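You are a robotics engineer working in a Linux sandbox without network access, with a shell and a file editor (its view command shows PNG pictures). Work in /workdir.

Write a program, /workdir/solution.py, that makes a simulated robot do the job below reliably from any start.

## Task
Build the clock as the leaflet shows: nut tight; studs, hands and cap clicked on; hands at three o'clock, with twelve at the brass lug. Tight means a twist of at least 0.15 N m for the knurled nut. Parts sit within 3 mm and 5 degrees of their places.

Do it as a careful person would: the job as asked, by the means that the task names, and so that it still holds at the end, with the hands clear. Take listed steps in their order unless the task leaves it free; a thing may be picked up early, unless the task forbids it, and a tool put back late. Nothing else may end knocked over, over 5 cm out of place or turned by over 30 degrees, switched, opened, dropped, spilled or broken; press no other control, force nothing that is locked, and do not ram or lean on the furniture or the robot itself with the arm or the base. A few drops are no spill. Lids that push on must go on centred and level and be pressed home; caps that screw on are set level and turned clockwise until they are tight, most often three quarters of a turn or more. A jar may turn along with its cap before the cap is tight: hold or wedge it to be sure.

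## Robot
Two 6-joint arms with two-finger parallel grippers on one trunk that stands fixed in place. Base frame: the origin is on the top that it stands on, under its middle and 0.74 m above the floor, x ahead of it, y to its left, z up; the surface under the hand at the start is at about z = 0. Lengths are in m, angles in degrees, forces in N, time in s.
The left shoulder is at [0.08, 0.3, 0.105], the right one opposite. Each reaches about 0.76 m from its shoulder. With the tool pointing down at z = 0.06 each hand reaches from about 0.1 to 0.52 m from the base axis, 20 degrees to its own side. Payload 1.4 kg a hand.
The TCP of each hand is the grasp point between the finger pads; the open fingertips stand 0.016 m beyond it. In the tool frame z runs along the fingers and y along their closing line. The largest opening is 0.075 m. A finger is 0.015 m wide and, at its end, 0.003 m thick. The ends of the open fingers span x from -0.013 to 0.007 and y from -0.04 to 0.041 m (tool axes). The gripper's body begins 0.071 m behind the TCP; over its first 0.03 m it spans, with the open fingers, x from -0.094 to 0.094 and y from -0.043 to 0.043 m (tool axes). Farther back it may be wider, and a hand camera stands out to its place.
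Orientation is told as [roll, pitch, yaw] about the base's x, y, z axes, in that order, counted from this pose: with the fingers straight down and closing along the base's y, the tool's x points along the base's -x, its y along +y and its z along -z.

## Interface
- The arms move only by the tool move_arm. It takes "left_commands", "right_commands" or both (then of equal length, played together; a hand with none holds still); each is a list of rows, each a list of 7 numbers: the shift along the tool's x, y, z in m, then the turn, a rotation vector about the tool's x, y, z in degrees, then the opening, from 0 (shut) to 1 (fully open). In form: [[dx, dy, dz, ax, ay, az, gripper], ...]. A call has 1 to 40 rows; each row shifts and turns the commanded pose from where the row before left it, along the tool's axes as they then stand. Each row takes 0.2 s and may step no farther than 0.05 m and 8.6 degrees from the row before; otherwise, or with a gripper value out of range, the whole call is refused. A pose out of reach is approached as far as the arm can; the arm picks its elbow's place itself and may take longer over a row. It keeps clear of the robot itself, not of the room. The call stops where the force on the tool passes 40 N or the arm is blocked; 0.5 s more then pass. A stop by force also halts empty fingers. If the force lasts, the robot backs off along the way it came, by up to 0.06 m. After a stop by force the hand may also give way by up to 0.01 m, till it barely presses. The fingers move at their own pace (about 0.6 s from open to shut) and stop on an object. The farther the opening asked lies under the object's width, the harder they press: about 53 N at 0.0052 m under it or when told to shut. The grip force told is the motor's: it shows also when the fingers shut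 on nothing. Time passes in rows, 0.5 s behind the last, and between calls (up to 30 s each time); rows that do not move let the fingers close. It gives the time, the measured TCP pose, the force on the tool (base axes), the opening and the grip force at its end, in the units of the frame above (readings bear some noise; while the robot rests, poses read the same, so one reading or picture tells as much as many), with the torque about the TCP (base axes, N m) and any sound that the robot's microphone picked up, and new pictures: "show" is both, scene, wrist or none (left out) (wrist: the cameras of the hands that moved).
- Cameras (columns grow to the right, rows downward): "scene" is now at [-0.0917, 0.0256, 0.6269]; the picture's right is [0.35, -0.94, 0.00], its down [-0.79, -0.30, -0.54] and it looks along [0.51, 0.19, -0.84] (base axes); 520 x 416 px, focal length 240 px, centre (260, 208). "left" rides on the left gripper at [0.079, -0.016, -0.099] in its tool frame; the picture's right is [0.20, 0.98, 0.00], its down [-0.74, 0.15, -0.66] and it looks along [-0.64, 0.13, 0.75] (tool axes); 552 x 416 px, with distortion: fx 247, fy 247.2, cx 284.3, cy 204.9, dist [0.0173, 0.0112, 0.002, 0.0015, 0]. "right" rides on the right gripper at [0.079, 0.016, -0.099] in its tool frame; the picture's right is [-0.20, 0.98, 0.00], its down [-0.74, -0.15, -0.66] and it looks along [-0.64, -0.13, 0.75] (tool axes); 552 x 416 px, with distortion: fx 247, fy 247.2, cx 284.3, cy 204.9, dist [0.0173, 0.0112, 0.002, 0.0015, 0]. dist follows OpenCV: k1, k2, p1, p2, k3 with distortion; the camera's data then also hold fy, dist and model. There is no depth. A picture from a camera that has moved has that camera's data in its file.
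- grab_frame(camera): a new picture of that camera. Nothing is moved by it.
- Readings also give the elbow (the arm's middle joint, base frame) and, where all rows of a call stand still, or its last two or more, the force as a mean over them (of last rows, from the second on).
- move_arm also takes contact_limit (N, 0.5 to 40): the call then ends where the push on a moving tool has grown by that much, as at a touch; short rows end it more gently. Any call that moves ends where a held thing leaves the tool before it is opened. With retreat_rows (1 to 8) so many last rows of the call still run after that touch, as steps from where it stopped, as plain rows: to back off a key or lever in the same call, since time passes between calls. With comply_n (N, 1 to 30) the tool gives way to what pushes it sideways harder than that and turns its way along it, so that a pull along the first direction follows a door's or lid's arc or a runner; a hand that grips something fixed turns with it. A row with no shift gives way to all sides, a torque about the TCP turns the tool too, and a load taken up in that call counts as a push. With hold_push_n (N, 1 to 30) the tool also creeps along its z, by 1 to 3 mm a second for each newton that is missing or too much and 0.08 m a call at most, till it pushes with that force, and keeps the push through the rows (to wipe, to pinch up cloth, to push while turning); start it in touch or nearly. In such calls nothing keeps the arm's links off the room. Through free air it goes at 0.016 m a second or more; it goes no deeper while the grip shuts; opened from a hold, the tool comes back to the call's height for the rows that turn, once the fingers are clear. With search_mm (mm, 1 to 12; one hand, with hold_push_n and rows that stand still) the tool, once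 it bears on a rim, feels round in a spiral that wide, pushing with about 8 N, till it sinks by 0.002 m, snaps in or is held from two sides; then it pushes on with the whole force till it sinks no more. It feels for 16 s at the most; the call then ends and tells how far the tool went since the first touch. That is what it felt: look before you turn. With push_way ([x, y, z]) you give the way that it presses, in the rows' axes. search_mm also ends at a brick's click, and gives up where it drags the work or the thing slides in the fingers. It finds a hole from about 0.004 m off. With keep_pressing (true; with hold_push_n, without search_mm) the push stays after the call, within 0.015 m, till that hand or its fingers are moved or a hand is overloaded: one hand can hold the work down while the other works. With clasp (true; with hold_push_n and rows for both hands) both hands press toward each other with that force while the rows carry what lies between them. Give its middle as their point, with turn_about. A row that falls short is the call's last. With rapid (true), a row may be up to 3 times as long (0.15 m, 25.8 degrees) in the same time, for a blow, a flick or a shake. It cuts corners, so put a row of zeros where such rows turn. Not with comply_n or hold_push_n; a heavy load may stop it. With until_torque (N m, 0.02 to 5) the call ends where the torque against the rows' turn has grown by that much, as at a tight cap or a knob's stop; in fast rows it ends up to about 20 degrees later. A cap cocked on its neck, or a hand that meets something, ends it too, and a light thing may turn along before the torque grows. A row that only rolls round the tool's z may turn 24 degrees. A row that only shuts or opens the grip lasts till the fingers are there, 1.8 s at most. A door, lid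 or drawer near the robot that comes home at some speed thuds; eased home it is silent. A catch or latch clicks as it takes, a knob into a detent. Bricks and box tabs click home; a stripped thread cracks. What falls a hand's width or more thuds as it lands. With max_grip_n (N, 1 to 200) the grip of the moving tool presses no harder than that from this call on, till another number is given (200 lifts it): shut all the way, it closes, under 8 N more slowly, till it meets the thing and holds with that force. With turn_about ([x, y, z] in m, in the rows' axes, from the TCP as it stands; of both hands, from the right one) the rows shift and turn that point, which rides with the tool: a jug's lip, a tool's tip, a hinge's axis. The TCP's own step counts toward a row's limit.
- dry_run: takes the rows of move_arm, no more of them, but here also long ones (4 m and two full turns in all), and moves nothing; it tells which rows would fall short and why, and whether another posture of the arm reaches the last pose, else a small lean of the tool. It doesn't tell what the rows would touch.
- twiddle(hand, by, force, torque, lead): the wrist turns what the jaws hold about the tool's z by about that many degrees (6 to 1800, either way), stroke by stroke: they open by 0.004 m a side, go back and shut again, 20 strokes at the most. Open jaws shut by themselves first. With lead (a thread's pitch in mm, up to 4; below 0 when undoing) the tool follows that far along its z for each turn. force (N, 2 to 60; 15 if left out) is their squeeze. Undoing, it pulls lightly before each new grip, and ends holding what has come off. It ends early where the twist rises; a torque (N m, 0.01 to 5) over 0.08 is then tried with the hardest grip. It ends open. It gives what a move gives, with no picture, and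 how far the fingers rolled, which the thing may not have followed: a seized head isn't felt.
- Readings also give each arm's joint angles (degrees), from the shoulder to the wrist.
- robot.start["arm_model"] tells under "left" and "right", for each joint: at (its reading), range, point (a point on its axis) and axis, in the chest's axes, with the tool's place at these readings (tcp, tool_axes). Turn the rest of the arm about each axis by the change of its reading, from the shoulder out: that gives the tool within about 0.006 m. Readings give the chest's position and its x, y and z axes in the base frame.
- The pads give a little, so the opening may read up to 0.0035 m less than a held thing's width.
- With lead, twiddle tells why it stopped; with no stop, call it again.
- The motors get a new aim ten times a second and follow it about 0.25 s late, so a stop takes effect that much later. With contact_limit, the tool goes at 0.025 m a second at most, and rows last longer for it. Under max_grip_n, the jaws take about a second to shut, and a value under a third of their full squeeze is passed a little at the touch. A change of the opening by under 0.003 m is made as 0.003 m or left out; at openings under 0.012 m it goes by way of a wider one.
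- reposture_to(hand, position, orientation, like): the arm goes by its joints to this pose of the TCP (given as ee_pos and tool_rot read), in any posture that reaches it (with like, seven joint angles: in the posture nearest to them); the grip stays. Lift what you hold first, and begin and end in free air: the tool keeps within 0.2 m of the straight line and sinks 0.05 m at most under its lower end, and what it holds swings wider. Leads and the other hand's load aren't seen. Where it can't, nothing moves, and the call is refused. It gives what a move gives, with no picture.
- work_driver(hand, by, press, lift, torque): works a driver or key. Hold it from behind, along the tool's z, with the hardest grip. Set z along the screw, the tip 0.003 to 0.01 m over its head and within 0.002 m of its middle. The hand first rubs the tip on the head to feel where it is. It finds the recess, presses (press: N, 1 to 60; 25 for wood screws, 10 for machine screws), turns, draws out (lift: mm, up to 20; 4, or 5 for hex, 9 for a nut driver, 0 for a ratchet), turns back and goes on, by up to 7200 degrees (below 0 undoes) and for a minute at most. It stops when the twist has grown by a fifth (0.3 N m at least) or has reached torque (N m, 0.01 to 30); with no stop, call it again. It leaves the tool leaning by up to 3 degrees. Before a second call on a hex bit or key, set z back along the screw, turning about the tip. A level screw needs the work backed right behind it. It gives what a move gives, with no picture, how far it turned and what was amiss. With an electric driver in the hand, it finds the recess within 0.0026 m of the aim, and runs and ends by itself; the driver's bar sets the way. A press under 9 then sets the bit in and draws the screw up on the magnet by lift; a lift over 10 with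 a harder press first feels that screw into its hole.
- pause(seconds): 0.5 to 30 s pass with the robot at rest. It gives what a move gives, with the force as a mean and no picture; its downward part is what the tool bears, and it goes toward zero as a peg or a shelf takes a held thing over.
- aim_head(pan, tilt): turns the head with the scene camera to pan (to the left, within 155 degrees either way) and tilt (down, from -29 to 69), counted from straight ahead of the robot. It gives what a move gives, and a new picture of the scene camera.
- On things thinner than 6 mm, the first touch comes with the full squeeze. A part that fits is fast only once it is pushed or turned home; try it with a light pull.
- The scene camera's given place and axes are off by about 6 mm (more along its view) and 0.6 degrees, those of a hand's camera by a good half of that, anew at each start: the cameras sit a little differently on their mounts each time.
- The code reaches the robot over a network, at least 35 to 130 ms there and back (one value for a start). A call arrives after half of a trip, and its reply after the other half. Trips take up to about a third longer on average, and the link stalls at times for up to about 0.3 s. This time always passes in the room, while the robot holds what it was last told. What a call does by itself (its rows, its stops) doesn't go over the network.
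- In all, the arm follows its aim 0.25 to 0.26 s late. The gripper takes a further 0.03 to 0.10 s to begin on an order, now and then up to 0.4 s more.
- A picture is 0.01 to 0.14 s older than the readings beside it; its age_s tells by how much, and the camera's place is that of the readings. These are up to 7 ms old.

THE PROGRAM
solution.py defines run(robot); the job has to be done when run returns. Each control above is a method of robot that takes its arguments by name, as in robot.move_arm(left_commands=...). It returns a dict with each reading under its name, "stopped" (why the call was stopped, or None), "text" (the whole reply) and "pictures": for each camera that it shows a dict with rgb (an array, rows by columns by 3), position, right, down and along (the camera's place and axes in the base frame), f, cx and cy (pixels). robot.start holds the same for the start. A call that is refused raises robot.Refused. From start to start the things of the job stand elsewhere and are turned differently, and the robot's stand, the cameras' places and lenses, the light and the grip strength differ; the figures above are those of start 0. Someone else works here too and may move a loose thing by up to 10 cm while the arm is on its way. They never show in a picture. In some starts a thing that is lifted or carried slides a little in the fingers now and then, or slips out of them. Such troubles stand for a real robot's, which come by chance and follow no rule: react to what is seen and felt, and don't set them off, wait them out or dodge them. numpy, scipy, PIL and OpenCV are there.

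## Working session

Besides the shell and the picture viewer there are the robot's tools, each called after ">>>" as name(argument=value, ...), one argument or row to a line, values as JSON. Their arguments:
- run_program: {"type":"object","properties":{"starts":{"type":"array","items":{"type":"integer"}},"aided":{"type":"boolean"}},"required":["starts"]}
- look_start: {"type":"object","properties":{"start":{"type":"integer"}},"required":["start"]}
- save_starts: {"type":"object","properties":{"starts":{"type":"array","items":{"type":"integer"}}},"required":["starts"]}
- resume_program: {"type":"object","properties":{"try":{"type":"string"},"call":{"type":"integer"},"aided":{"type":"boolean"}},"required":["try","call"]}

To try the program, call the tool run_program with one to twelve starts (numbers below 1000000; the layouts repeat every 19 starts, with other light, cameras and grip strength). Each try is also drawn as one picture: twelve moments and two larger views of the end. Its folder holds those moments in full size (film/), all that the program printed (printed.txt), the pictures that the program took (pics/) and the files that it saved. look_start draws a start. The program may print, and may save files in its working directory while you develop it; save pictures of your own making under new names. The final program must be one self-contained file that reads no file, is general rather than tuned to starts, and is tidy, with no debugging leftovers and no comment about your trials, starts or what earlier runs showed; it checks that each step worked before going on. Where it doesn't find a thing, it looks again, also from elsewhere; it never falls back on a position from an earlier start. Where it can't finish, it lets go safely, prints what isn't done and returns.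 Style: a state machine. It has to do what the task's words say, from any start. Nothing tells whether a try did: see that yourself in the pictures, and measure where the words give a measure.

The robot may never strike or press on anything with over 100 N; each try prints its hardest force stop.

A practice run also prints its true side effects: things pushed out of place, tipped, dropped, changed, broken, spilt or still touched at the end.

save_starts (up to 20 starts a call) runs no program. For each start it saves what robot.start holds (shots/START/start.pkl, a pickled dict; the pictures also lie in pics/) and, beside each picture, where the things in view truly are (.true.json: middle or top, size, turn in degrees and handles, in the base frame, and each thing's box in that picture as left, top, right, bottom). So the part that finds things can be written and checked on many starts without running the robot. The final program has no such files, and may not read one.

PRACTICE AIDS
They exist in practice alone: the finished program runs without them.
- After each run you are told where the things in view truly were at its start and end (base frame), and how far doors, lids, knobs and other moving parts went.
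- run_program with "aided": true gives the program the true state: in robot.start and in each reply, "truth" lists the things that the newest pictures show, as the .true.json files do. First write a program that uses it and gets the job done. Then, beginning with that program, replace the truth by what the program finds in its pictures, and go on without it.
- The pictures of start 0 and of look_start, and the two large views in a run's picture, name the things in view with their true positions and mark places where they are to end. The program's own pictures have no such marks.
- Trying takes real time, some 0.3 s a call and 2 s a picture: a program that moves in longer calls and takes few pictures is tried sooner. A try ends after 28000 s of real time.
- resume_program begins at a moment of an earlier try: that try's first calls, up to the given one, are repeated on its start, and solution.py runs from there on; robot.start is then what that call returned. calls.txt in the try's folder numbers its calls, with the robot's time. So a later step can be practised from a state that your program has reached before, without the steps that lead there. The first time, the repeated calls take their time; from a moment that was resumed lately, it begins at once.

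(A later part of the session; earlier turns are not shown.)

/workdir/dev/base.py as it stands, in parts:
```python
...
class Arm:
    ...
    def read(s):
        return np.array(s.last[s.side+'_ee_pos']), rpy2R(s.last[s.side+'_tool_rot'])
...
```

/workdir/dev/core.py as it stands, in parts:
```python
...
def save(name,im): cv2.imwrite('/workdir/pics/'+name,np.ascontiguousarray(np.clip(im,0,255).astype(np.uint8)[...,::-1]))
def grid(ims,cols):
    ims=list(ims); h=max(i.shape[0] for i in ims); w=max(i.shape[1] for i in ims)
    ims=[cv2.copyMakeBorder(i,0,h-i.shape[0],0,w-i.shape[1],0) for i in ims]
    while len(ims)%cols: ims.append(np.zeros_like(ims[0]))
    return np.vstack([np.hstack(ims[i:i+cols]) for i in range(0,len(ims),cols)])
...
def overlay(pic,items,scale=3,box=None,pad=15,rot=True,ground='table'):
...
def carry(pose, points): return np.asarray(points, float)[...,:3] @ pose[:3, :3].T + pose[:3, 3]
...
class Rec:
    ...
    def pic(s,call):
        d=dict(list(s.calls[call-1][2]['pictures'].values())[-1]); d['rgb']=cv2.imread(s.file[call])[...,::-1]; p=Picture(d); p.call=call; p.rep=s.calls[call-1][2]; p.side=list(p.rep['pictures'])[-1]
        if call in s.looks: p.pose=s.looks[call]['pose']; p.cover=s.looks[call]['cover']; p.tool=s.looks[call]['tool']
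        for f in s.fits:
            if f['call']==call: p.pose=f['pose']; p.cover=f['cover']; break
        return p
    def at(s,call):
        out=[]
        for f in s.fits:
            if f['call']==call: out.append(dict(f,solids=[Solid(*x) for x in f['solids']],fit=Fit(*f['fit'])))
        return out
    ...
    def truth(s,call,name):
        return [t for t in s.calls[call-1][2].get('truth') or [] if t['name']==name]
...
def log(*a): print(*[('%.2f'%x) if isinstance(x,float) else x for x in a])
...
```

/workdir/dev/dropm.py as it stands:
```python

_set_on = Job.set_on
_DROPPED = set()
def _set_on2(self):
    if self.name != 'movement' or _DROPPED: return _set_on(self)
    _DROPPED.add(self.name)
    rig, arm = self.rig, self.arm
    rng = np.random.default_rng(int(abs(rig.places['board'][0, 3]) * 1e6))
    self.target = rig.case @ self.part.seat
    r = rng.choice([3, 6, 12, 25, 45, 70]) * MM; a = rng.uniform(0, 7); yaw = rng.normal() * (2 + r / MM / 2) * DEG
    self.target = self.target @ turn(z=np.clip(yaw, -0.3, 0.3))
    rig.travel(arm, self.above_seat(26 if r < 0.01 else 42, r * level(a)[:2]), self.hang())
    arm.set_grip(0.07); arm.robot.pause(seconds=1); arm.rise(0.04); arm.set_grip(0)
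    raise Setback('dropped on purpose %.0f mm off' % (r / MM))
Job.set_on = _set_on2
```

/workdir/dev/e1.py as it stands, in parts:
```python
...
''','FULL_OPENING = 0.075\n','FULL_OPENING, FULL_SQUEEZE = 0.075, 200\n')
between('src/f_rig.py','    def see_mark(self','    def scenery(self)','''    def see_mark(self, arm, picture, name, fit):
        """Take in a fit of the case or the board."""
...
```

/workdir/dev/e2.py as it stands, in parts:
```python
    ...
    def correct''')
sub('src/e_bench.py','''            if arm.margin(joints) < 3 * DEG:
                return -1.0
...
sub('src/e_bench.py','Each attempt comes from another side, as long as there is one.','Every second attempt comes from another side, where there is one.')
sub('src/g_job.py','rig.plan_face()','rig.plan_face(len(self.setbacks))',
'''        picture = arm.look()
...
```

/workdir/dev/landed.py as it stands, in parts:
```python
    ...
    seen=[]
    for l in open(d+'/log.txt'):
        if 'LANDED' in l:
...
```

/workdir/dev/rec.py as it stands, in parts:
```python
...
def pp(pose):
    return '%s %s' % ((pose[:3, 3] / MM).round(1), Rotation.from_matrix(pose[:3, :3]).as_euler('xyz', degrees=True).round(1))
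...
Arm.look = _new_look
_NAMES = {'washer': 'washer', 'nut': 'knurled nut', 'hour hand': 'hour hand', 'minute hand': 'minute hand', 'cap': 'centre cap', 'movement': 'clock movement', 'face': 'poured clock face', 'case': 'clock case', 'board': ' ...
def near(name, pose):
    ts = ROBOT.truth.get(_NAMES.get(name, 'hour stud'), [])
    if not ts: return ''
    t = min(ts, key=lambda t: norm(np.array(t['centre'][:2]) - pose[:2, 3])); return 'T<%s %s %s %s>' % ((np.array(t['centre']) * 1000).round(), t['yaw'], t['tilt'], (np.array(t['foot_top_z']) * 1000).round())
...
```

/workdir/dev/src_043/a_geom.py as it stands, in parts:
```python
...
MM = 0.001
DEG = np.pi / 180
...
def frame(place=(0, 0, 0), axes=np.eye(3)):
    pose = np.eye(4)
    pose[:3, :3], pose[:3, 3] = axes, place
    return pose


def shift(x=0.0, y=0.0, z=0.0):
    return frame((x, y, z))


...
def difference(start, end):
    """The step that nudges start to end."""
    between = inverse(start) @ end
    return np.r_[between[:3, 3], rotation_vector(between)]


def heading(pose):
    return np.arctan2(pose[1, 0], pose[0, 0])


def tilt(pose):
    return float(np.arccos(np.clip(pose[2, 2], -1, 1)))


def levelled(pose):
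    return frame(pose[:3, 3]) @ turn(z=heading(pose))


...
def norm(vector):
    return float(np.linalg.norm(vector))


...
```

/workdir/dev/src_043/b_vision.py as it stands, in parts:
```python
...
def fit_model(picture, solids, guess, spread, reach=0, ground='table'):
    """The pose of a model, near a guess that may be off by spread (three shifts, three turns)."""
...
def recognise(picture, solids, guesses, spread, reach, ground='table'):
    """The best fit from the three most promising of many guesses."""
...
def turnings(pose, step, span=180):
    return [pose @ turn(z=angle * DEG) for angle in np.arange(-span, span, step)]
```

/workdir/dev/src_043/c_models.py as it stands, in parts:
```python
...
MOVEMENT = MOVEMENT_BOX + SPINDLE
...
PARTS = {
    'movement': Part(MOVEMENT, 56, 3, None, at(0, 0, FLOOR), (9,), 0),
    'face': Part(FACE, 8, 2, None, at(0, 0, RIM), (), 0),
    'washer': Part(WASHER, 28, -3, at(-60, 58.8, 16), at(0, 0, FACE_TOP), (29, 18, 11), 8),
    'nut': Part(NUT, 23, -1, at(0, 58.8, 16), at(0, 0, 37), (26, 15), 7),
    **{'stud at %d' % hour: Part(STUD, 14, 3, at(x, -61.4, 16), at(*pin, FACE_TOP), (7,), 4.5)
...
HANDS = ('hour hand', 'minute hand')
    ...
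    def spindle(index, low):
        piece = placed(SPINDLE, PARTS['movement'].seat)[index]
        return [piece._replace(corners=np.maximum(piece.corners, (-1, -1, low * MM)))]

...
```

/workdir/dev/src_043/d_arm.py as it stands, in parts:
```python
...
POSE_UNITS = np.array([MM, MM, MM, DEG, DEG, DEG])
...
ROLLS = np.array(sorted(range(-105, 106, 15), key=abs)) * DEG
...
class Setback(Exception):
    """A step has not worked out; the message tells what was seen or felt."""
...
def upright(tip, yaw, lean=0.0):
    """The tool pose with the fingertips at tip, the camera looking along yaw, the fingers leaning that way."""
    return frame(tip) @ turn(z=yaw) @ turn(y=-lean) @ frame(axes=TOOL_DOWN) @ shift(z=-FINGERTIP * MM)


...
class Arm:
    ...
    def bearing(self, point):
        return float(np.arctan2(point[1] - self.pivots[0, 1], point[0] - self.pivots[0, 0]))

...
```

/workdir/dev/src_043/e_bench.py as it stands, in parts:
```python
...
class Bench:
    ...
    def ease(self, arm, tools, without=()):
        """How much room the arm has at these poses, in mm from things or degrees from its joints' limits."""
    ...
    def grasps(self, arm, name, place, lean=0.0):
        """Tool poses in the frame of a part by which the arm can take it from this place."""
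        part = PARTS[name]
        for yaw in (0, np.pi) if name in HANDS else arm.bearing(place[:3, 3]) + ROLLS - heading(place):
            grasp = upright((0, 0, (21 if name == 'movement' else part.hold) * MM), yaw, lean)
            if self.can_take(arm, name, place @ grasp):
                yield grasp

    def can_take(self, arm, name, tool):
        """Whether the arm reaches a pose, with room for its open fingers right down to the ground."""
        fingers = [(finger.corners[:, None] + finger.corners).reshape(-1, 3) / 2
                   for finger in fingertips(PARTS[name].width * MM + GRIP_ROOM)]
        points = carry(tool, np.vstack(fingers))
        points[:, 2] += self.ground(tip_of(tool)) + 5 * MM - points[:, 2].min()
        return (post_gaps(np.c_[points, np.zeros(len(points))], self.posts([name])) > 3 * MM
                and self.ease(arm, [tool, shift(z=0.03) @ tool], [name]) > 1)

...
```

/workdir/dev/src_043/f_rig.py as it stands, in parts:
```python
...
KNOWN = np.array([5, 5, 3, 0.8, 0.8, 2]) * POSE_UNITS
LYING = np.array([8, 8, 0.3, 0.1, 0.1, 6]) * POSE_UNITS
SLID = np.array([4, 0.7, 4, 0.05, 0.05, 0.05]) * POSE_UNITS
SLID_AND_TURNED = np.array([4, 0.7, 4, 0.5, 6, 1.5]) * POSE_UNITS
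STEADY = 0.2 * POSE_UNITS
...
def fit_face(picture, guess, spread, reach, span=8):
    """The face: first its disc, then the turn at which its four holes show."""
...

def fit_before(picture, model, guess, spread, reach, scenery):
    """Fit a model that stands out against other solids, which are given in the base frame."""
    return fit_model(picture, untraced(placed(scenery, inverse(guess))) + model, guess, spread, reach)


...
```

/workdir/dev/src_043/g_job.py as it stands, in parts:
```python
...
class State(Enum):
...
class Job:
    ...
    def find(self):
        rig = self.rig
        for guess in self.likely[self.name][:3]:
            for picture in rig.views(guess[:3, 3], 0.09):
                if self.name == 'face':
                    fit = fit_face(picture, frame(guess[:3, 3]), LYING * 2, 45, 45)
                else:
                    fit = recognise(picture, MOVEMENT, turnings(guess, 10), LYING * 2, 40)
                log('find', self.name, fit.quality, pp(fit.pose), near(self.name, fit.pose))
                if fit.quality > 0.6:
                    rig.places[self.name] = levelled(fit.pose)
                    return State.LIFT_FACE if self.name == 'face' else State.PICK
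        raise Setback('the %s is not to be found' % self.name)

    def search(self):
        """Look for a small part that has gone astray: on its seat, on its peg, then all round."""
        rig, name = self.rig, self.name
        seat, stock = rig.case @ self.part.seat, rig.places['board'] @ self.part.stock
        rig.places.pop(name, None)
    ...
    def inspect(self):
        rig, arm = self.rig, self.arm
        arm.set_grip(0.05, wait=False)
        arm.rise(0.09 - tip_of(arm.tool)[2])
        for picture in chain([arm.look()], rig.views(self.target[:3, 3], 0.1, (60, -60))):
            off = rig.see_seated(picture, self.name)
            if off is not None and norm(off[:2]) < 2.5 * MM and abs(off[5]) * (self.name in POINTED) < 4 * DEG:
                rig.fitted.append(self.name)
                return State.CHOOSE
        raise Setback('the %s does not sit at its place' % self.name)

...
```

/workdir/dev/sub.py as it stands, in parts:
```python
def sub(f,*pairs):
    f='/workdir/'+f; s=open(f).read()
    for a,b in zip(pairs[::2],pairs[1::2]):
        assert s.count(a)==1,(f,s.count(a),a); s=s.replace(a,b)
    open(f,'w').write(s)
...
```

```bash
cd /workdir; for d in runs/044_*; do echo "== $(basename $d)"; grep -e SETBACK -e TRUTH -e "find mov" $d/log.txt | awk '/dropped on/{f=1} f' | head -4 | cut -c1-150; done
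cat > dev/t41.py <<'EOF'
from core import *
import re,time
FALLEN=np.array([10,10,10,12,12,6])*POSE_UNITS
ims=[]
for d in sorted(glob.glob('/workdir/runs/044_*'))+['/workdir/runs/043_start71']:
    R=Rec(os.path.basename(d)); L=open(d+'/log.txt').read(); L=L[L.index('SETBACK movement dropped' if '044' in d else 'SETBACK'):]
    calls=[int(c) for c in re.findall(r'\[(\d+)\] find movement',L)]
    for c in calls[:1]+calls[3:4]:
        p=R.pic(c); g=R.at(c)[0]['guess']; guess=frame(g[:3,3]); T=R.truth(c,'clock movement')
        t=time.time(); out=[]
        for ground in ('table','floor'):
            fit=recognise(p,MOVEMENT,[shift(z=h*MM)@e for h in (8,20) for e in turnings(guess,10)],FALLEN,40,ground)
            f2=fit_model(p,MOVEMENT,fit.pose,FALLEN,0,ground)
            mid=carry(f2.pose,(-4*MM,0,26.5*MM))
            out.append('%.2f %.2f %s yaw %.0f tilt %.0f'%(fit.quality,f2.quality,(mid/MM).round(),heading(f2.pose)/DEG,tilt(f2.pose)/DEG))
        print(d[-2:],c,' | '.join(out),[( (np.array(t['centre'])*1000).tolist(),t['yaw'],t['tilt']) for t in T],'%.1fs'%(time.time()-t))
        if c==calls[0]: ims.append(cv2.resize(overlay(p,[(MOVEMENT,f2.pose)],2,pad=30),(320,300)))
save('a.png',grid(ims,4))
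EOF
cd dev; python t41.py
```

```text
== 044_start72
[70] SETBACK movement dropped on purpose 45 mm off
[71] TRUTH movement [([0.29, 0.15, 0.042], -73.0, 11, [0.01, 0.075])]
[78] find movement 0.41 [317.9 151.2  -0.1] [-0.  -0.  14.1] T<[290. 150.  42.] -73.0 11 [10. 75.]>
[80] find movement 0.32 [261.7 328.3   0. ] [ -0.   -0.  146.4] T<[290. 150.  42.] -73.0 11 [10. 75.]>
== 044_start73
[75] SETBACK movement dropped on purpose 12 mm off
[76] TRUTH movement [([0.324, 0.157, 0.046], -94.0, 0, [0.019, 0.072])]
[83] find movement 0.39 [347.  157.2  -0.1] [ -0.   -0.  175.2] T<[324. 157.  46.] -94.0 0 [19. 72.]>
[85] find movement 0.29 [371.3 305.2   0.1] [ -0.   -0.  -26.4] T<[324. 157.  46.] -94.0 0 [19. 72.]>
== 044_start74
[81] SETBACK movement dropped on purpose 12 mm off
[82] TRUTH movement [([0.337, 0.097, 0.041], -119.0, 9, [0.01, 0.073])]
[89] find movement 0.30 [363.8  78.7   0.1] [ -0.   -0.  -29.1] T<[337.  97.  41.] -119.0 9 [10. 73.]>
[91] find movement 0.30 [350.1  89.7   0.1] [  0.    0.  -29.2] T<[337.  97.  41.] -119.0 9 [10. 73.]>
== 044_start75
[78] SETBACK movement dropped on purpose 45 mm off
[79] TRUTH movement [([0.28, 0.157, 0.043], -72.0, 9, [0.01, 0.075])]
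[86] find movement 0.41 [289.7 155.3   0.1] [ 0.   0.  17.8] T<[280. 157.  43.] -72.0 9 [10. 75.]>
[88] find movement 0.26 [208.3 341.4   0. ] [ -0.   -0.  -69.2] T<[280. 157.  43.] -72.0 9 [10. 75.]>
== 044_start76
[77] SETBACK movement dropped on purpose 70 mm off
[78] TRUTH movement [([0.198, 0.079, 0.027], -61.0, 0, [0.0, 0.053])]
[85] find movement 0.91 [201.9  78.6   0.3] [ 0.1  0.1 27.6] T<[198.  79.  27.] -61.0 0 [ 0. 53.]>
== 044_start77
[70] SETBACK movement dropped on purpose 70 mm off
[71] TRUTH movement [([0.44, 0.231, 0.027], -57.0, 0, [0.0, 0.053])]
[78] find movement 0.28 [296.8 321.2  -0. ] [ -0.    0.  -44.7] T<[440. 231.  27.] -57.0 0 [ 0. 53.]>
[80] find movement 0.95 [443.5 235.5  -0.9] [ 0.   0.1 32. ] T<[440. 231.  27.] -57.0 0 [ 0. 53.]>
== 044_start78
[74] SETBACK movement dropped on purpose 45 mm off
[75] TRUTH movement [([0.344, 0.163, 0.044], -118.0, 17, [0.01, 0.077])]
[82] find movement 0.30 [300.8 339.3   0.1] [   0.     0.  -144.6] T<[344. 163.  44.] -118.0 17 [10. 77.]>
[84] find movement 0.37 [351.7 164.   -0. ] [  0.    0.  -29.1] T<[344. 163.  44.] -118.0 17 [10. 77.]>
== 044_start80
[74] SETBACK movement dropped on purpose 70 mm off
[75] TRUTH movement [([0.449, 0.092, 0.031], -105.0, 7, [0.0, 0.062])]
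[82] find movement 0.27 [297.7 310.3  -0.1] [   0.    -0.  -152.8] T<[449.  92.  31.] -105.0 7 [ 0. 62.]>
[84] find movement 0.56 [454.9  91.4   0.1] [  0.    0.  -20.9] T<[449.  92.  31.] -105.0 7 [ 0. 62.]>
== 044_start81
[70] SETBACK movement dropped on purpose 3 mm off
[71] TRUTH movement [([0.334, 0.153, 0.046], -88.0, 0, [0.019, 0.072])]
[78] find movement 0.40 [357.7 156.1  -0.2] [  -0.    -0.  -178.8] T<[334. 153.  46.] -88.0 0 [19. 72.]>
[80] find movement 0.28 [221.4 355.8   0. ] [  -0.     0.  -117.9] T<[334. 153.  46.] -88.0 0 [19. 72.]>
== 044_start82
[72] SETBACK movement dropped on purpose 12 mm off
[73] TRUTH movement [([0.342, 0.144, 0.046], -93.0, 0, [0.019, 0.072])]
[80] find movement 0.35 [349.6 135.6   0.1] [-0.  -0.  -2.8] T<[342. 144.  46.] -93.0 0 [19. 72.]>
[82] find movement 0.29 [369.2 287.9   0. ] [  -0.    -0.  -152.5] T<[342. 144.  46.] -93.0 0 [19. 72.]>
72 78 0.80 0.80 [290. 151.  40.] yaw 15 tilt 10 | 0.86 0.85 [290. 151.  41.] yaw 15 tilt 10 [([290.0, 150.0, 42.0], -73.0, 11)] 1.0s
72 90 0.57 0.81 [290. 150.  40.] yaw 15 tilt 10 | 0.86 0.86 [290. 151.  41.] yaw 15 tilt 10 [([290.0, 150.0, 42.0], -73.0, 11)] 1.0s
73 83 0.63 0.61 [324. 158.  43.] yaw -5 tilt 9 | 0.68 0.77 [325. 158.  44.] yaw -5 tilt 1 [([324.0, 157.0, 46.0], -94.0, 0)] 1.0s
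73 95 0.74 0.74 [325. 158.  44.] yaw -5 tilt 1 | 0.77 0.77 [325. 158.  44.] yaw -5 tilt 1 [([324.0, 157.0, 46.0], -94.0, 0)] 1.0s
74 89 0.76 0.76 [339.  95.  40.] yaw -29 tilt 8 | 0.87 0.87 [339.  95.  40.] yaw -29 tilt 8 [([337.0, 97.0, 41.0], -119.0, 9)] 1.0s
75 86 0.67 0.67 [282. 156.  41.] yaw 18 tilt 9 | 0.75 0.75 [282. 156.  41.] yaw 18 tilt 10 [([280.0, 157.0, 43.0], -72.0, 9)] 1.0s
75 98 0.68 0.68 [282. 156.  42.] yaw 18 tilt 10 | 0.76 0.76 [282. 156.  41.] yaw 18 tilt 10 [([280.0, 157.0, 43.0], -72.0, 9)] 1.0s
76 85 0.92 0.92 [199.  77.  27.] yaw 27 tilt 1 | 0.93 0.93 [199.  77.  27.] yaw 27 tilt 1 [([198.0, 79.0, 27.0], -61.0, 0)] 1.0s
77 78 0.32 0.32 [289. 335.  36.] yaw -158 tilt 28 | 0.29 0.30 [308. 304.  44.] yaw -128 tilt 5 [([440.0, 231.0, 27.0], -57.0, 0)] 1.0s
78 82 0.29 0.29 [297. 336.  49.] yaw -42 tilt 16 | 0.31 0.30 [312. 325.  49.] yaw -128 tilt 4 [([344.0, 163.0, 44.0], -118.0, 17)] 1.0s
78 94 0.31 0.30 [295. 342.  48.] yaw -161 tilt 19 | 0.33 0.35 [309. 334.  42.] yaw -137 tilt 15 [([344.0, 163.0, 44.0], -118.0, 17)] 1.0s
80 82 0.32 0.32 [295. 312.  39.] yaw -55 tilt 3 | 0.28 0.27 [306. 310.  39.] yaw -136 tilt 14 [([449.0, 92.0, 31.0], -105.0, 7)] 1.0s
80 95 0.29 0.32 [295. 312.  38.] yaw -55 tilt 4 | 0.30 0.28 [292. 312.  47.] yaw -60 tilt 5 [([449.0, 92.0, 31.0], -105.0, 7)] 1.0s
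81 78 0.61 0.61 [334. 156.  43.] yaw 1 tilt 15 | 0.83 0.83 [335. 155.  44.] yaw 1 tilt 2 [([334.0, 153.0, 46.0], -88.0, 0)] 1.1s
81 90 0.61 0.60 [334. 156.  43.] yaw 1 tilt 15 | 0.82 0.81 [336. 155.  44.] yaw 1 tilt 2 [([334.0, 153.0, 46.0], -88.0, 0)] 1.0s
82 80 0.84 0.84 [341. 142.  44.] yaw -4 tilt 1 | 0.91 0.91 [341. 142.  44.] yaw -4 tilt 1 [([342.0, 144.0, 46.0], -93.0, 0)] 1.0s
82 92 0.33 0.35 [353. 308.  35.] yaw -49 tilt 18 | 0.30 0.30 [347. 307.  48.] yaw -51 tilt 6 [([342.0, 144.0, 46.0], -93.0, 0)] 1.0s
71 82 0.81 0.81 [335. 150.  35.] yaw -1 tilt 2 | 0.86 0.85 [335. 150.  36.] yaw -1 tilt 2 [([333.0, 150.0, 37.0], -90.0, 0)] 1.0s
71 94 0.81 0.80 [335. 150.  36.] yaw -1 tilt 1 | 0.85 0.85 [335. 150.  36.] yaw -1 tilt 1 [([333.0, 150.0, 37.0], -90.0, 0)] 1.0s
```

View /workdir/pics/a.png

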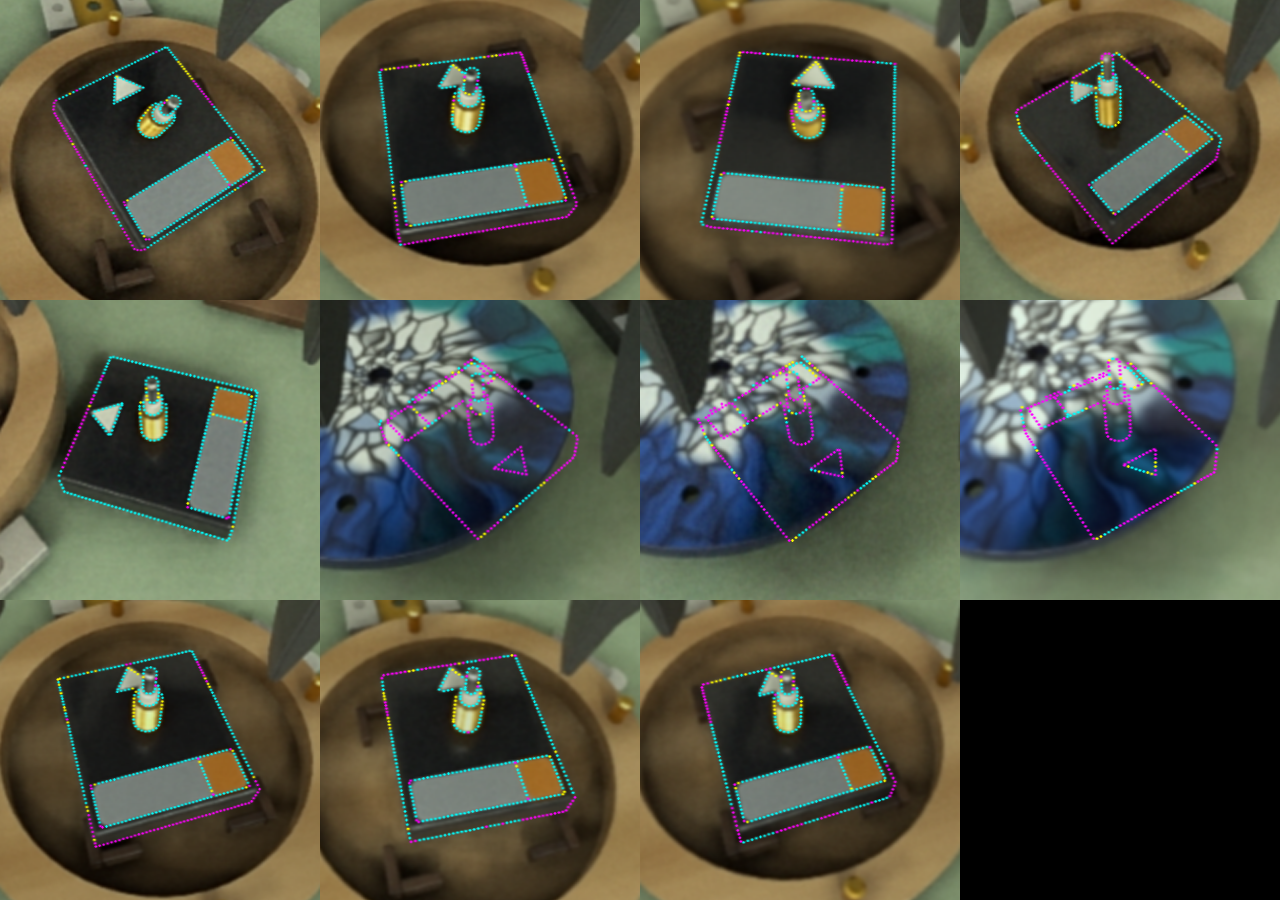

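```bash
cd /workdir/dev; python - <<'EOF'
from sub import *
sub('src/f_rig.py',
"LYING = np.array([8, 8, 0.3, 0.1, 0.1, 6]) * POSE_UNITS\n",
"LYING = np.array([8, 8, 0.3, 0.1, 0.1, 6]) * POSE_UNITS\nFALLEN = np.array([10, 10, 10, 12, 12, 6]) * POSE_UNITS\n",
"def fit_before(",
'''def fit_movement(picture, guess):
    """The movement: flat on the table, unless it fits much better at some height or tilt."""
    flat = recognise(picture, MOVEMENT, turnings(guess, 10), LYING * 2, 40)
    guesses = [shift(z=height * MM) @ each for height in (8, 20) for each in turnings(guess, 10)]
    fallen = fit_model(picture, MOVEMENT, recognise(picture, MOVEMENT, guesses, FALLEN, 40, 'floor').pose, FALLEN,
                       ground='floor')
    log('movement', flat.quality, fallen.quality, pp(fallen.pose))
    askew = fallen.quality > flat.quality + 0.1 and (tilt(fallen.pose) > 5 * DEG or fallen.pose[2, 3] > 6 * MM)
    return fallen if askew else flat._replace(pose=levelled(flat.pose))


def fit_before(''')
sub('src/g_job.py',
'''                if self.name == 'face':
                    fit = fit_face(picture, frame(guess[:3, 3]), LYING * 2, 45, 45)
                else:
                    fit = recognise(picture, MOVEMENT, turnings(guess, 10), LYING * 2, 40)
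                log('find', self.name, fit.quality, pp(fit.pose), near(self.name, fit.pose))
                if fit.quality > 0.6:
                    rig.places[self.name] = levelled(fit.pose)
                    return State.LIFT_FACE if self.name == 'face' else State.PICK
''','''                if self.name == 'face':
                    fit = fit_face(picture, frame(guess[:3, 3]), LYING * 2, 45, 45)
                else:
                    fit = fit_movement(picture, guess)
                log('find', self.name, fit.quality, pp(fit.pose), near(self.name, fit.pose))
                if fit.quality < 0.6:
                    continue
                if self.name == 'face':
                    rig.places['face'] = levelled(fit.pose)
                    return State.LIFT_FACE
                self.arm, self.target, rig.places['movement'] = rig.left, rig.case @ self.part.seat, fit.pose
                off = difference(self.target, fit.pose)
                return State.INSPECT if norm(off[:3]) < 4 * MM and norm(off[3:]) < 4 * DEG else State.PICK
''',
'''                rig.fitted.append(self.name)
                return State.CHOOSE
        raise Setback('the %s does not sit''','''                rig.places.pop(self.name, None)
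                rig.fitted.append(self.name)
                return State.CHOOSE
        raise Setback('the %s does not sit''')
sub('src/e_bench.py',
'''        """Tool poses in the frame of a part by which the arm can take it from this place."""
        part = PARTS[name]
        for yaw in (0, np.pi) if name in HANDS else arm.bearing(place[:3, 3]) + ROLLS - heading(place):
            grasp = upright((0, 0, (21 if name == 'movement' else part.hold) * MM), yaw, lean)
            if self.can_take(arm, name, place @ grasp):
                yield grasp
''','''        """Tool poses in the frame of a part by which the arm can take it from this place; the movement's spindle."""
        hold, possible = (21, self.reaches) if name == 'movement' else (PARTS[name].hold, self.can_take)
        for yaw in (0, np.pi) if name in HANDS else arm.bearing(place[:3, 3]) + ROLLS - heading(place):
            grasp = upright((0, 0, hold * MM), yaw, lean)
            if possible(arm, name, place @ grasp):
                yield grasp

    def reaches(self, arm, name, tool):
        return self.ease(arm, [tool, shift(z=0.03) @ tool], [name]) > 1
''',
'''                and self.ease(arm, [tool, shift(z=0.03) @ tool], [name]) > 1)''','''                and self.reaches(arm, name, tool))''')
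EOF
cd ..; STOP="len(job.setbacks)>3 or job.name=='face'" dev/build.sh dev/dropm.py
```

```text
(no output)
```

>>> run_program(
  starts=[72,73,75,78,80,81,74],
  aided=true,
)

```text
start 72: the program ran to its end; ended at 242 s after 144 calls; force stops 0; side effects: none; picture: runs/045_start72/film.png
truly, at the start (base frame, m): clock movement middle [0.163, -0.226, 0.027], turned 16.0 degrees; poured clock face middle [0.283, 0.364, 0.034], turned -103.0 degrees; washer middle [0.329, -0.009, 0.018], turned -102.0 degrees; knurled nut middle [0.317, -0.068, 0.019], turned -102.0 degrees; hour stud middle [0.213, 0.021, 0.022], turned -102.0 degrees; hour stud middle [0.204, -0.022, 0.022], turned -102.0 degrees; hour stud middle [0.195, -0.065, 0.022], turned -102.0 degrees; hour stud middle [0.187, -0.108, 0.022], turned -102.0 degrees; hour hand middle [0.289, -0.008, 0.019], turned -102.0 degrees; minute hand middle [0.233, -0.081, 0.019], turned -12.0 degrees; clock case middle [0.307, 0.15, 0.021], turned -90.0 degrees; long frame rail middle [0.282, 0.505, 0.011], turned 0.0 degrees; clock leaflet middle [0.563, 0.092, 0.133], turned -81.0 degrees; short frame rail middle [0.282, 0.554, 0.011], turned 0.0 degrees; peg board middle [0.26, -0.056, 0.01], turned -102.0 degrees; long frame rail middle [0.282, 0.603, 0.011], turned 0.0 degrees
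truly, at the end (base frame, m): clock movement middle [0.282, 0.15, 0.037], turned -90.0 degrees; poured clock face middle [0.283, 0.364, 0.034], turned -103.0 degrees; washer middle [0.329, -0.009, 0.018], turned -102.0 degrees; knurled nut middle [0.317, -0.068, 0.019], turned -102.0 degrees; hour stud middle [0.204, -0.022, 0.022], turned -102.0 degrees; hour stud middle [0.195, -0.065, 0.022], turned -102.0 degrees; hour stud middle [0.187, -0.108, 0.022], turned -102.0 degrees; hour hand middle [0.289, -0.008, 0.019], turned -102.0 degrees; minute hand middle [0.233, -0.081, 0.019], turned -12.0 degrees; centre cap middle [0.305, -0.126, 0.021], turned -102.0 degrees; clock case middle [0.306, 0.15, 0.021], turned -90.0 degrees; peg board middle [0.26, -0.056, 0.01], turned -102.0 degrees; clock leaflet middle [0.563, 0.092, 0.133], turned -81.0 degrees; long frame rail middle [0.282, 0.505, 0.011], turned 0.0 degrees; short frame rail middle [0.282, 0.554, 0.011], turned 0.0 degrees

start 73: the program ran to its end; ended at 228 s after 132 calls; force stops 0; side effects: none; picture: runs/045_start73/film.png
truly, at the start (base frame, m): clock movement middle [0.417, -0.027, 0.027], turned 163.0 degrees; poured clock face middle [0.372, 0.354, 0.034], turned -61.0 degrees; washer middle [0.268, -0.036, 0.018], turned -60.0 degrees; knurled nut middle [0.298, -0.088, 0.019], turned -60.0 degrees; hour stud middle [0.161, -0.09, 0.022], turned -60.0 degrees; hour stud middle [0.183, -0.128, 0.022], turned -60.0 degrees; hour stud middle [0.205, -0.166, 0.022], turned -60.0 degrees; hour stud middle [0.226, -0.205, 0.022], turned -60.0 degrees; hour hand middle [0.237, -0.062, 0.019], turned -60.0 degrees; minute hand middle [0.243, -0.153, 0.019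], turned 30.0 degrees; drying puck middle [0.372, 0.354, 0.015], turned -81.0 degrees; clock case middle [0.357, 0.15, 0.021], turned -90.0 degrees; long frame rail middle [0.332, 0.505, 0.011], turned 0.0 degrees; peg board middle [0.247, -0.117, 0.01], turned -60.0 degrees; short frame rail middle [0.332, 0.554, 0.011], turned 0.0 degrees; clock leaflet middle [0.62, 0.068, 0.133], turned -92.0 degrees
truly, at the end (base frame, m): clock movement middle [0.333, 0.15, 0.037], turned -90.0 degrees; poured clock face middle [0.372, 0.354, 0.034], turned -61.0 degrees; washer middle [0.268, -0.036, 0.018], turned -60.0 degrees; knurled nut middle [0.298, -0.088, 0.019], turned -60.0 degrees; hour stud middle [0.161, -0.09, 0.022], turned -60.0 degrees; hour stud middle [0.183, -0.128, 0.022], turned -60.0 degrees; hour stud middle [0.205, -0.166, 0.022], turned -60.0 degrees; hour stud middle [0.226, -0.205, 0.022], turned -60.0 degrees; hour hand middle [0.237, -0.062, 0.019], turned -60.0 degrees; minute hand middle [0.243, -0.153, 0.019], turned 30.0 degrees; centre cap middle [0.328, -0.14, 0.021], turned -60.0 degrees; clock case middle [0.357, 0.15, 0.021], turned -90.0 degrees; peg board middle [0.247, -0.117, 0.01], turned -60.0 degrees; clock leaflet middle [0.62, 0.068, 0.133], turned -92.0 degrees; long frame rail middle [0.332, 0.505, 0.011], turned 0.0 degrees; short frame rail middle [0.332, 0.554, 0.011], turned 0.0 degrees

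start 75: the program ran to its end; ended at 239 s after 150 calls; force stops 0; side effects: none; picture: runs/045_start75/film.png
truly, at the start (base frame, m): clock movement middle [0.394, -0.043, 0.027], turned 42.0 degrees; poured clock face middle [0.246, 0.358, 0.034], turned -64.0 degrees; washer middle [0.234, -0.012, 0.018], turned -105.0 degrees; knurled nut middle [0.218, -0.07, 0.019], turned -105.0 degrees; hour hand middle [0.194, -0.008, 0.019], turned -105.0 degrees; minute hand middle [0.133, -0.078, 0.019], turned -15.0 degrees; clock case middle [0.307, 0.15, 0.021], turned -90.0 degrees; clock leaflet middle [0.582, 0.173, 0.133], turned -94.0 degrees; long frame rail middle [0.282, 0.505, 0.011], turned 0.0 degrees; short frame rail middle [0.282, 0.554, 0.011], turned 0.0 degrees; long frame rail middle [0.282, 0.603, 0.011], turned 0.0 degrees; peg board middle [0.162, -0.054, 0.01], turned -105.0 degrees; short frame rail middle [0.282, 0.652, 0.011], turned 0.0 degrees
truly, at the end (base frame, m): clock movement middle [0.283, 0.15, 0.037], turned -90.0 degrees; poured clock face middle [0.246, 0.358, 0.034], turned -64.0 degrees; washer middle [0.234, -0.012, 0.018], turned -105.0 degrees; knurled nut middle [0.218, -0.07, 0.019], turned -105.0 degrees; hour hand middle [0.194, -0.008, 0.019], turned -105.0 degrees; minute hand middle [0.133, -0.078, 0.019], turned -15.0 degrees; clock case middle [0.307, 0.15, 0.021], turned -90.0 degrees; peg board middle [0.162, -0.054, 0.01], turned -105.0 degrees; clock leaflet middle [0.582, 0.173, 0.133], turned -94.0 degrees; long frame rail middle [0.282, 0.505, 0.011], turned 0.0 degrees; short frame rail middle [0.282, 0.554, 0.011], turned 0.0 degrees

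start 78: the program ran to its end; ended at 204 s after 115 calls; force stops 0; side effects: none; picture: runs/045_start78/film.png
truly, at the start (base frame, m): clock movement middle [0.462, -0.09, 0.027], turned -168.0 degrees; poured clock face middle [0.338, 0.364, 0.034], turned -79.0 degrees; washer middle [0.311, 0.012, 0.018], turned -97.0 degrees; knurled nut middle [0.304, -0.048, 0.019], turned -97.0 degrees; hour stud middle [0.187, -0.011, 0.022], turned -97.0 degrees; hour stud middle [0.182, -0.055, 0.022], turned -97.0 degrees; hour stud middle [0.176, -0.098, 0.022], turned -97.0 degrees; hour hand middle [0.27, 0.01, 0.019], turned -97.0 degrees; minute hand middle [0.22, -0.068, 0.019], turned -7.0 degrees; drying puck middle [0.338, 0.364, 0.015], turned -99.0 degrees; clock case middle [0.357, 0.15, 0.021], turned -90.0 degrees; clock leaflet middle [0.621, 0.205, 0.133], turned -81.0 degrees; long frame rail middle [0.332, 0.505, 0.011], turned 0.0 degrees; short frame rail middle [0.332, 0.554, 0.011], turned 0.0 degrees; peg board middle [0.245, -0.04, 0.01], turned -97.0 degrees; long frame rail middle [0.332, 0.603, 0.011], turned 0.0 degrees
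truly, at the end (base frame, m): clock movement middle [0.333, 0.15, 0.037], turned -90.0 degrees; poured clock face middle [0.338, 0.364, 0.034], turned -79.0 degrees; washer middle [0.311, 0.012, 0.018], turned -97.0 degrees; knurled nut middle [0.304, -0.048, 0.019], turned -97.0 degrees; hour stud middle [0.187, -0.011, 0.022], turned -97.0 degrees; hour stud middle [0.176, -0.098, 0.022], turned -97.0 degrees; hour hand middle [0.27, 0.01, 0.019], turned -97.0 degrees; minute hand middle [0.22, -0.068, 0.019], turned -7.0 degrees; centre cap middle [0.296, -0.107, 0.021], turned -97.0 degrees; clock case middle [0.357, 0.15, 0.021], turned -90.0 degrees; peg board middle [0.245, -0.04, 0.01], turned -97.0 degrees; clock leaflet middle [0.621, 0.205, 0.133], turned -81.0 degrees; long frame rail middle [0.332, 0.505, 0.011], turned 0.0 degrees; short frame rail middle [0.332, 0.554, 0.011], turned 0.0 degrees

start 80: the program ran to its end; ended at 232 s after 138 calls; force stops 0; side effects: none; picture: runs/045_start80/film.png
truly, at the start (base frame, m): clock movement middle [0.384, -0.111, 0.027], turned -22.0 degrees; poured clock face middle [0.326, 0.346, 0.034], turned -90.0 degrees; washer middle [0.261, -0.038, 0.018], turned -119.0 degrees; knurled nut middle [0.231, -0.091, 0.019], turned -119.0 degrees; hour hand middle [0.222, -0.025, 0.019], turned -119.0 degrees; minute hand middle [0.147, -0.078, 0.019], turned -29.0 degrees; drying puck middle [0.326, 0.346, 0.015], turned -110.0 degrees; clock case middle [0.357, 0.15, 0.021], turned -90.0 degrees; long frame rail middle [0.332, 0.505, 0.011], turned 0.0 degrees; clock leaflet middle [0.623, 0.175, 0.133], turned -74.0 degrees; short frame rail middle [0.332, 0.554, 0.011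], turned 0.0 degrees; long frame rail middle [0.332, 0.603, 0.011], turned 0.0 degrees; peg board middle [0.18, -0.062, 0.01], turned -119.0 degrees; short frame rail middle [0.332, 0.652, 0.011], turned 0.0 degrees
truly, at the end (base frame, m): clock movement middle [0.333, 0.15, 0.037], turned -90.0 degrees; poured clock face middle [0.326, 0.346, 0.034], turned -90.0 degrees; washer middle [0.261, -0.038, 0.018], turned -119.0 degrees; knurled nut middle [0.231, -0.091, 0.019], turned -119.0 degrees; hour hand middle [0.222, -0.025, 0.019], turned -119.0 degrees; minute hand middle [0.147, -0.078, 0.019], turned -29.0 degrees; clock case middle [0.357, 0.15, 0.021], turned -90.0 degrees; peg board middle [0.18, -0.062, 0.01], turned -119.0 degrees; clock leaflet middle [0.623, 0.175, 0.133], turned -74.0 degrees; long frame rail middle [0.332, 0.505, 0.011], turned 0.0 degrees; short frame rail middle [0.332, 0.554, 0.011], turned 0.0 degrees

start 81: the program ran to its end; ended at 233 s after 132 calls; force stops 0; side effects: none; picture: runs/045_start81/film.png
truly, at the start (base frame, m): clock movement middle [0.492, -0.046, 0.027], turned 103.0 degrees; poured clock face middle [0.242, 0.386, 0.034], turned -89.0 degrees; washer middle [0.312, 0.004, 0.018], turned -100.0 degrees; knurled nut middle [0.302, -0.055, 0.019], turned -100.0 degrees; hour stud middle [0.195, 0.031, 0.022], turned -100.0 degrees; hour stud middle [0.188, -0.013, 0.022], turned -100.0 degrees; hour stud middle [0.18, -0.056, 0.022], turned -100.0 degrees; hour stud middle [0.172, -0.099, 0.022], turned -100.0 degrees; hour hand middle [0.272, 0.004, 0.019], turned -100.0 degrees; minute hand middle [0.218, -0.071, 0.019], turned -10.0 degrees; clock case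 middle [0.357, 0.15, 0.021], turned -90.0 degrees; long frame rail middle [0.332, 0.505, 0.011], turned 0.0 degrees; clock leaflet middle [0.659, 0.202, 0.133], turned -88.0 degrees; short frame rail middle [0.332, 0.554, 0.011], turned 0.0 degrees; peg board middle [0.244, -0.045, 0.01], turned -100.0 degrees; long frame rail middle [0.332, 0.603, 0.011], turned 0.0 degrees
truly, at the end (base frame, m): clock movement middle [0.333, 0.15, 0.037], turned -90.0 degrees; poured clock face middle [0.242, 0.386, 0.034], turned -89.0 degrees; washer middle [0.312, 0.004, 0.018], turned -100.0 degrees; knurled nut middle [0.302, -0.055, 0.019], turned -100.0 degrees; hour stud middle [0.195, 0.031, 0.022], turned -100.0 degrees; hour stud middle [0.188, -0.013, 0.022], turned -100.0 degrees; hour stud middle [0.18, -0.056, 0.022], turned -100.0 degrees; hour stud middle [0.172, -0.099, 0.022], turned -100.0 degrees; hour hand middle [0.272, 0.004, 0.019], turned -100.0 degrees; minute hand middle [0.218, -0.071, 0.019], turned -10.0 degrees; centre cap middle [0.291, -0.114, 0.021], turned -100.0 degrees; clock case middle [0.357, 0.15, 0.021], turned -90.0 degrees; peg board middle [0.244, -0.045, 0.01], turned -100.0 degrees; clock leaflet middle [0.659, 0.202, 0.133], turned -88.0 degrees; long frame rail middle [0.332, 0.505, 0.011], turned 0.0 degrees; short frame rail middle [0.332, 0.554, 0.011], turned 0.0 degrees

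start 74: the program ran to its end; ended at 252 s after 132 calls; force stops 0; side effects: none; picture: runs/045_start74/film.png
truly, at the start (base frame, m): clock movement middle [0.405, -0.12, 0.027], turned -138.0 degrees; poured clock face middle [0.265, 0.317, 0.034], turned -78.0 degrees; washer middle [0.317, -0.104, 0.018], turned -91.0 degrees; knurled nut middle [0.316, -0.164, 0.019], turned -91.0 degrees; hour stud middle [0.195, -0.228, 0.022], turned -91.0 degrees; hour hand middle [0.277, -0.111, 0.019], turned -91.0 degrees; minute hand middle [0.236, -0.193, 0.019], turned -1.0 degrees; long frame rail middle [0.332, 0.455, 0.011], turned 0.0 degrees; clock leaflet middle [0.608, 0.203, 0.133], turned -102.0 degrees; peg board middle [0.258, -0.163, 0.01], turned -91.0 degrees; clock case middle [0.357, 0.1, 0.021], turned -90.0 degrees; short frame rail middle [0.332, 0.504, 0.011], turned 0.0 degrees; long frame rail middle [0.332, 0.553, 0.011], turned 0.0 degrees; short frame rail middle [0.332, 0.602, 0.011], turned 0.0 degrees
truly, at the end (base frame, m): clock movement middle [0.333, 0.1, 0.037], turned -90.0 degrees; poured clock face middle [0.265, 0.317, 0.034], turned -78.0 degrees; washer middle [0.317, -0.104, 0.018], turned -91.0 degrees; knurled nut middle [0.316, -0.164, 0.019], turned -91.0 degrees; hour hand middle [0.277, -0.111, 0.019], turned -91.0 degrees; minute hand middle [0.236, -0.193, 0.019], turned -1.0 degrees; centre cap middle [0.315, -0.224, 0.021], turned -91.0 degrees; clock case middle [0.357, 0.1, 0.021], turned -90.0 degrees; peg board middle [0.258, -0.163, 0.01], turned -91.0 degrees; clock leaflet middle [0.608, 0.203, 0.133], turned -102.0 degrees; long frame rail middle [0.332, 0.455, 0.011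], turned 0.0 degrees; short frame rail middle [0.332, 0.504, 0.011], turned 0.0 degrees
```

```bash
cd /workdir; for d in runs/045_*; do echo "== $(basename $d)"; grep -e SETBACK -e TRUTH -e "find mov" -e "] movement" -e ===== -e inspect -e leant -e Trace $d/log.txt | awk '/dropped on/{f=1} f' | cut -c1-150; done
```

```text
== 045_start72
[74] SETBACK movement dropped on purpose 12 mm off
[74] ===== RECOVER movement t=161
[75] TRUTH movement [([0.287, 0.139, 0.046], -91.0, 0, [0.019, 0.072])]
[80] ===== FIND movement t=170
[82] movement 0.39 0.87 [291.  137.6  16.8] [-0.7  0.6 -2.1]
[82] find movement 0.87 [291.  137.6  16.8] [-0.7  0.6 -2.1] T<[287. 139.  46.] -91.0 0 [19. 72.]>
[82] ===== PICK movement t=176
[94] ===== HAND_OVER movement t=188
[102] ===== PICK movement t=199
[119] ===== SET_ON movement t=216
[138] ===== LET_GO movement t=236
[142] ===== INSPECT movement t=241
[144] inspect movement 0.87 0.72 [ 0.32 -0.41 -0.19 -0.    0.02 -0.02] T<[282. 150.  37.] -90.0 0 [10. 63.]>
[144] ===== CHOOSE movement t=242
[144] ===== FIND face t=242
== 045_start73
[73] SETBACK movement dropped on purpose 6 mm off
[73] ===== RECOVER movement t=154
[74] TRUTH movement [([0.332, 0.15, 0.045], -88.0, 10, [0.012, 0.079])]
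[79] ===== FIND movement t=163
[81] movement 0.34 0.82 [341.  153.2  16.6] [ 4.4 -8.  -0.4]
[81] find movement 0.82 [341.  153.2  16.6] [ 4.4 -8.  -0.4] T<[332. 150.  45.] -88.0 10 [12. 79.]>
[81] ===== PICK movement t=169
[92] ===== HAND_OVER movement t=181
[104] ===== PICK movement t=196
[122] ===== SET_ON movement t=215
[126] ===== LET_GO movement t=221
[130] ===== INSPECT movement t=226
[132] inspect movement 0.89 0.74 [ 0.52 -0.06 -0.14 -0.01  0.02 -0.31] T<[333. 150.  37.] -90.0 0 [10. 63.]>
[132] ===== CHOOSE movement t=227
[132] ===== FIND face t=227
== 045_start74
[77] SETBACK movement dropped on purpose 70 mm off
[77] ===== RECOVER movement t=160
[78] TRUTH movement [([0.324, -0.011, 0.027], -112.0, 0, [0.0, 0.053])]
[83] ===== FIND movement t=170
[85] movement 0.94 0.94 [328.8 -15.7  -0.9] [  0.5   1.2 -21.9]
[85] find movement 0.94 [328.9 -15.8  -0.4] [  0.   0. -22.] T<[324. -11.  27.] -112.0 0 [ 0. 53.]>
[85] ===== PICK movement t=179
[96] ===== HAND_OVER movement t=199
[105] ===== PICK movement t=212
[122] ===== SET_ON movement t=239
[126] ===== LET_GO movement t=246
[130] ===== INSPECT movement t=251
[132] inspect movement 0.87 0.72 [ 0.26 -0.08 -0.08 -0.01  0.01 -0.11] T<[333. 100.  37.] -90.0 0 [10. 63.]>
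[132] ===== CHOOSE movement t=252
[132] ===== FIND face t=252
== 045_start75
[76] SETBACK movement dropped on purpose 70 mm off
[76] ===== RECOVER movement t=145
[77] TRUTH movement [([0.417, 0.183, 0.032], -70.0, 11, [0.0, 0.064])]
[82] ===== FIND movement t=153
[84] movement 0.28 0.30 [203.7 327.9  38.5] [  -3.6   -3.2 -131. ]
[84] find movement 0.28 [223.7 324.5  -0.1] [  0.    0.  -36.6] T<[417. 183.  32.] -70.0 11 [ 0. 64.]>
[86] movement 0.52 0.94 [417.8 183.5   0.5] [ 0.9 11.4 20.4]
[86] find movement 0.94 [417.8 183.5   0.5] [ 0.9 11.4 20.4] T<[417. 183.  32.] -70.0 11 [ 0. 64.]>
[86] ===== PICK movement t=162
[97] ===== HAND_OVER movement t=178
[108] ===== PICK movement t=192
[131] ===== SET_ON movement t=218
[144] ===== LET_GO movement t=233
[148] ===== INSPECT movement t=237
[150] inspect movement 0.88 0.73 [ 0.65 -0.28 -0.09 -0.01  0.02  0.02] T<[283. 150.  37.] -90.0 0 [10. 63.]>
[150] ===== CHOOSE movement t=238
[150] ===== FIND face t=238
== 045_start78
== 045_start80
[73] SETBACK movement dropped on purpose 12 mm off
[73] ===== RECOVER movement t=145
[74] TRUTH movement [([0.332, 0.151, 0.042], -85.0, 9, [0.01, 0.073])]
[79] ===== FIND movement t=153
[81] movement 0.32 0.43 [354.6 155.6 -17.4] [ 7.3 -1.9 93. ]
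[81] find movement 0.43 [354.6 155.6 -17.4] [ 7.3 -1.9 93. ] T<[332. 151.  42.] -85.0 9 [10. 73.]>
[83] movement 0.27 0.30 [290.4 308.   24.1] [ -7.6  -2.7 -60.6]
[83] find movement 0.27 [297.8 312.   -0.1] [   0.     0.  -152.5] T<[332. 151.  42.] -85.0 9 [10. 73.]>
[85] movement 0.38 0.79 [339.8 154.   14.4] [ 0.7 -8.   1.9]
[85] find movement 0.79 [339.8 154.   14.4] [ 0.7 -8.   1.9] T<[332. 151.  42.] -85.0 9 [10. 73.]>
[85] ===== PICK movement t=167
[98] ===== HAND_OVER movement t=180
[99] SETBACK movement the left hand was stopped in row 11 (left hand): the held thing left the tool
[99] ===== RECOVER movement t=182
[100] TRUTH movement [([0.225, 0.089, 0.027], -77.0, 0, [0.0, 0.053])]
[105] ===== FIND movement t=192
[107] movement 0.95 0.91 [228.5  94.4   0.5] [ 0.7  1.2 11.2]
[107] find movement 0.95 [228.9  94.2   0.1] [ 0.   0.  11.3] T<[225.  89.  27.] -77.0 0 [ 0. 53.]>
[107] ===== PICK movement t=199
[125] ===== SET_ON movement t=218
[132] ===== LET_GO movement t=227
[136] ===== INSPECT movement t=231
[138] inspect movement 0.86 0.71 [ 0.49 -0.34 -0.07 -0.01  0.01 -0.32] T<[333. 150.  37.] -90.0 0 [10. 63.]>
[138] ===== CHOOSE movement t=232
[138] ===== FIND face t=232
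== 045_start81
[76] SETBACK movement dropped on purpose 45 mm off
[76] ===== RECOVER movement t=159
[77] TRUTH movement [([0.327, 0.158, 0.044], -69.0, 12, [0.01, 0.078])]
[82] ===== FIND movement t=168
[84] movement 0.46 0.68 [325.8 162.   16.4] [ 5.2 11.6 21.5]
[84] find movement 0.68 [325.8 162.   16.4] [ 5.2 11.6 21.5] T<[327. 158.  44.] -69.0 12 [10. 78.]>
[84] ===== PICK movement t=174
[94] ===== HAND_OVER movement t=186
[101] ===== PICK movement t=197
[117] ===== SET_ON movement t=214
[126] ===== LET_GO movement t=227
[130] ===== INSPECT movement t=232
[132] inspect movement 0.90 0.75 [ 0.57  0.03 -0.16 -0.01  0.02 -0.17] T<[333. 150.  37.] -90.0 0 [10. 63.]>
[132] ===== CHOOSE movement t=233
[132] ===== FIND face t=233
```

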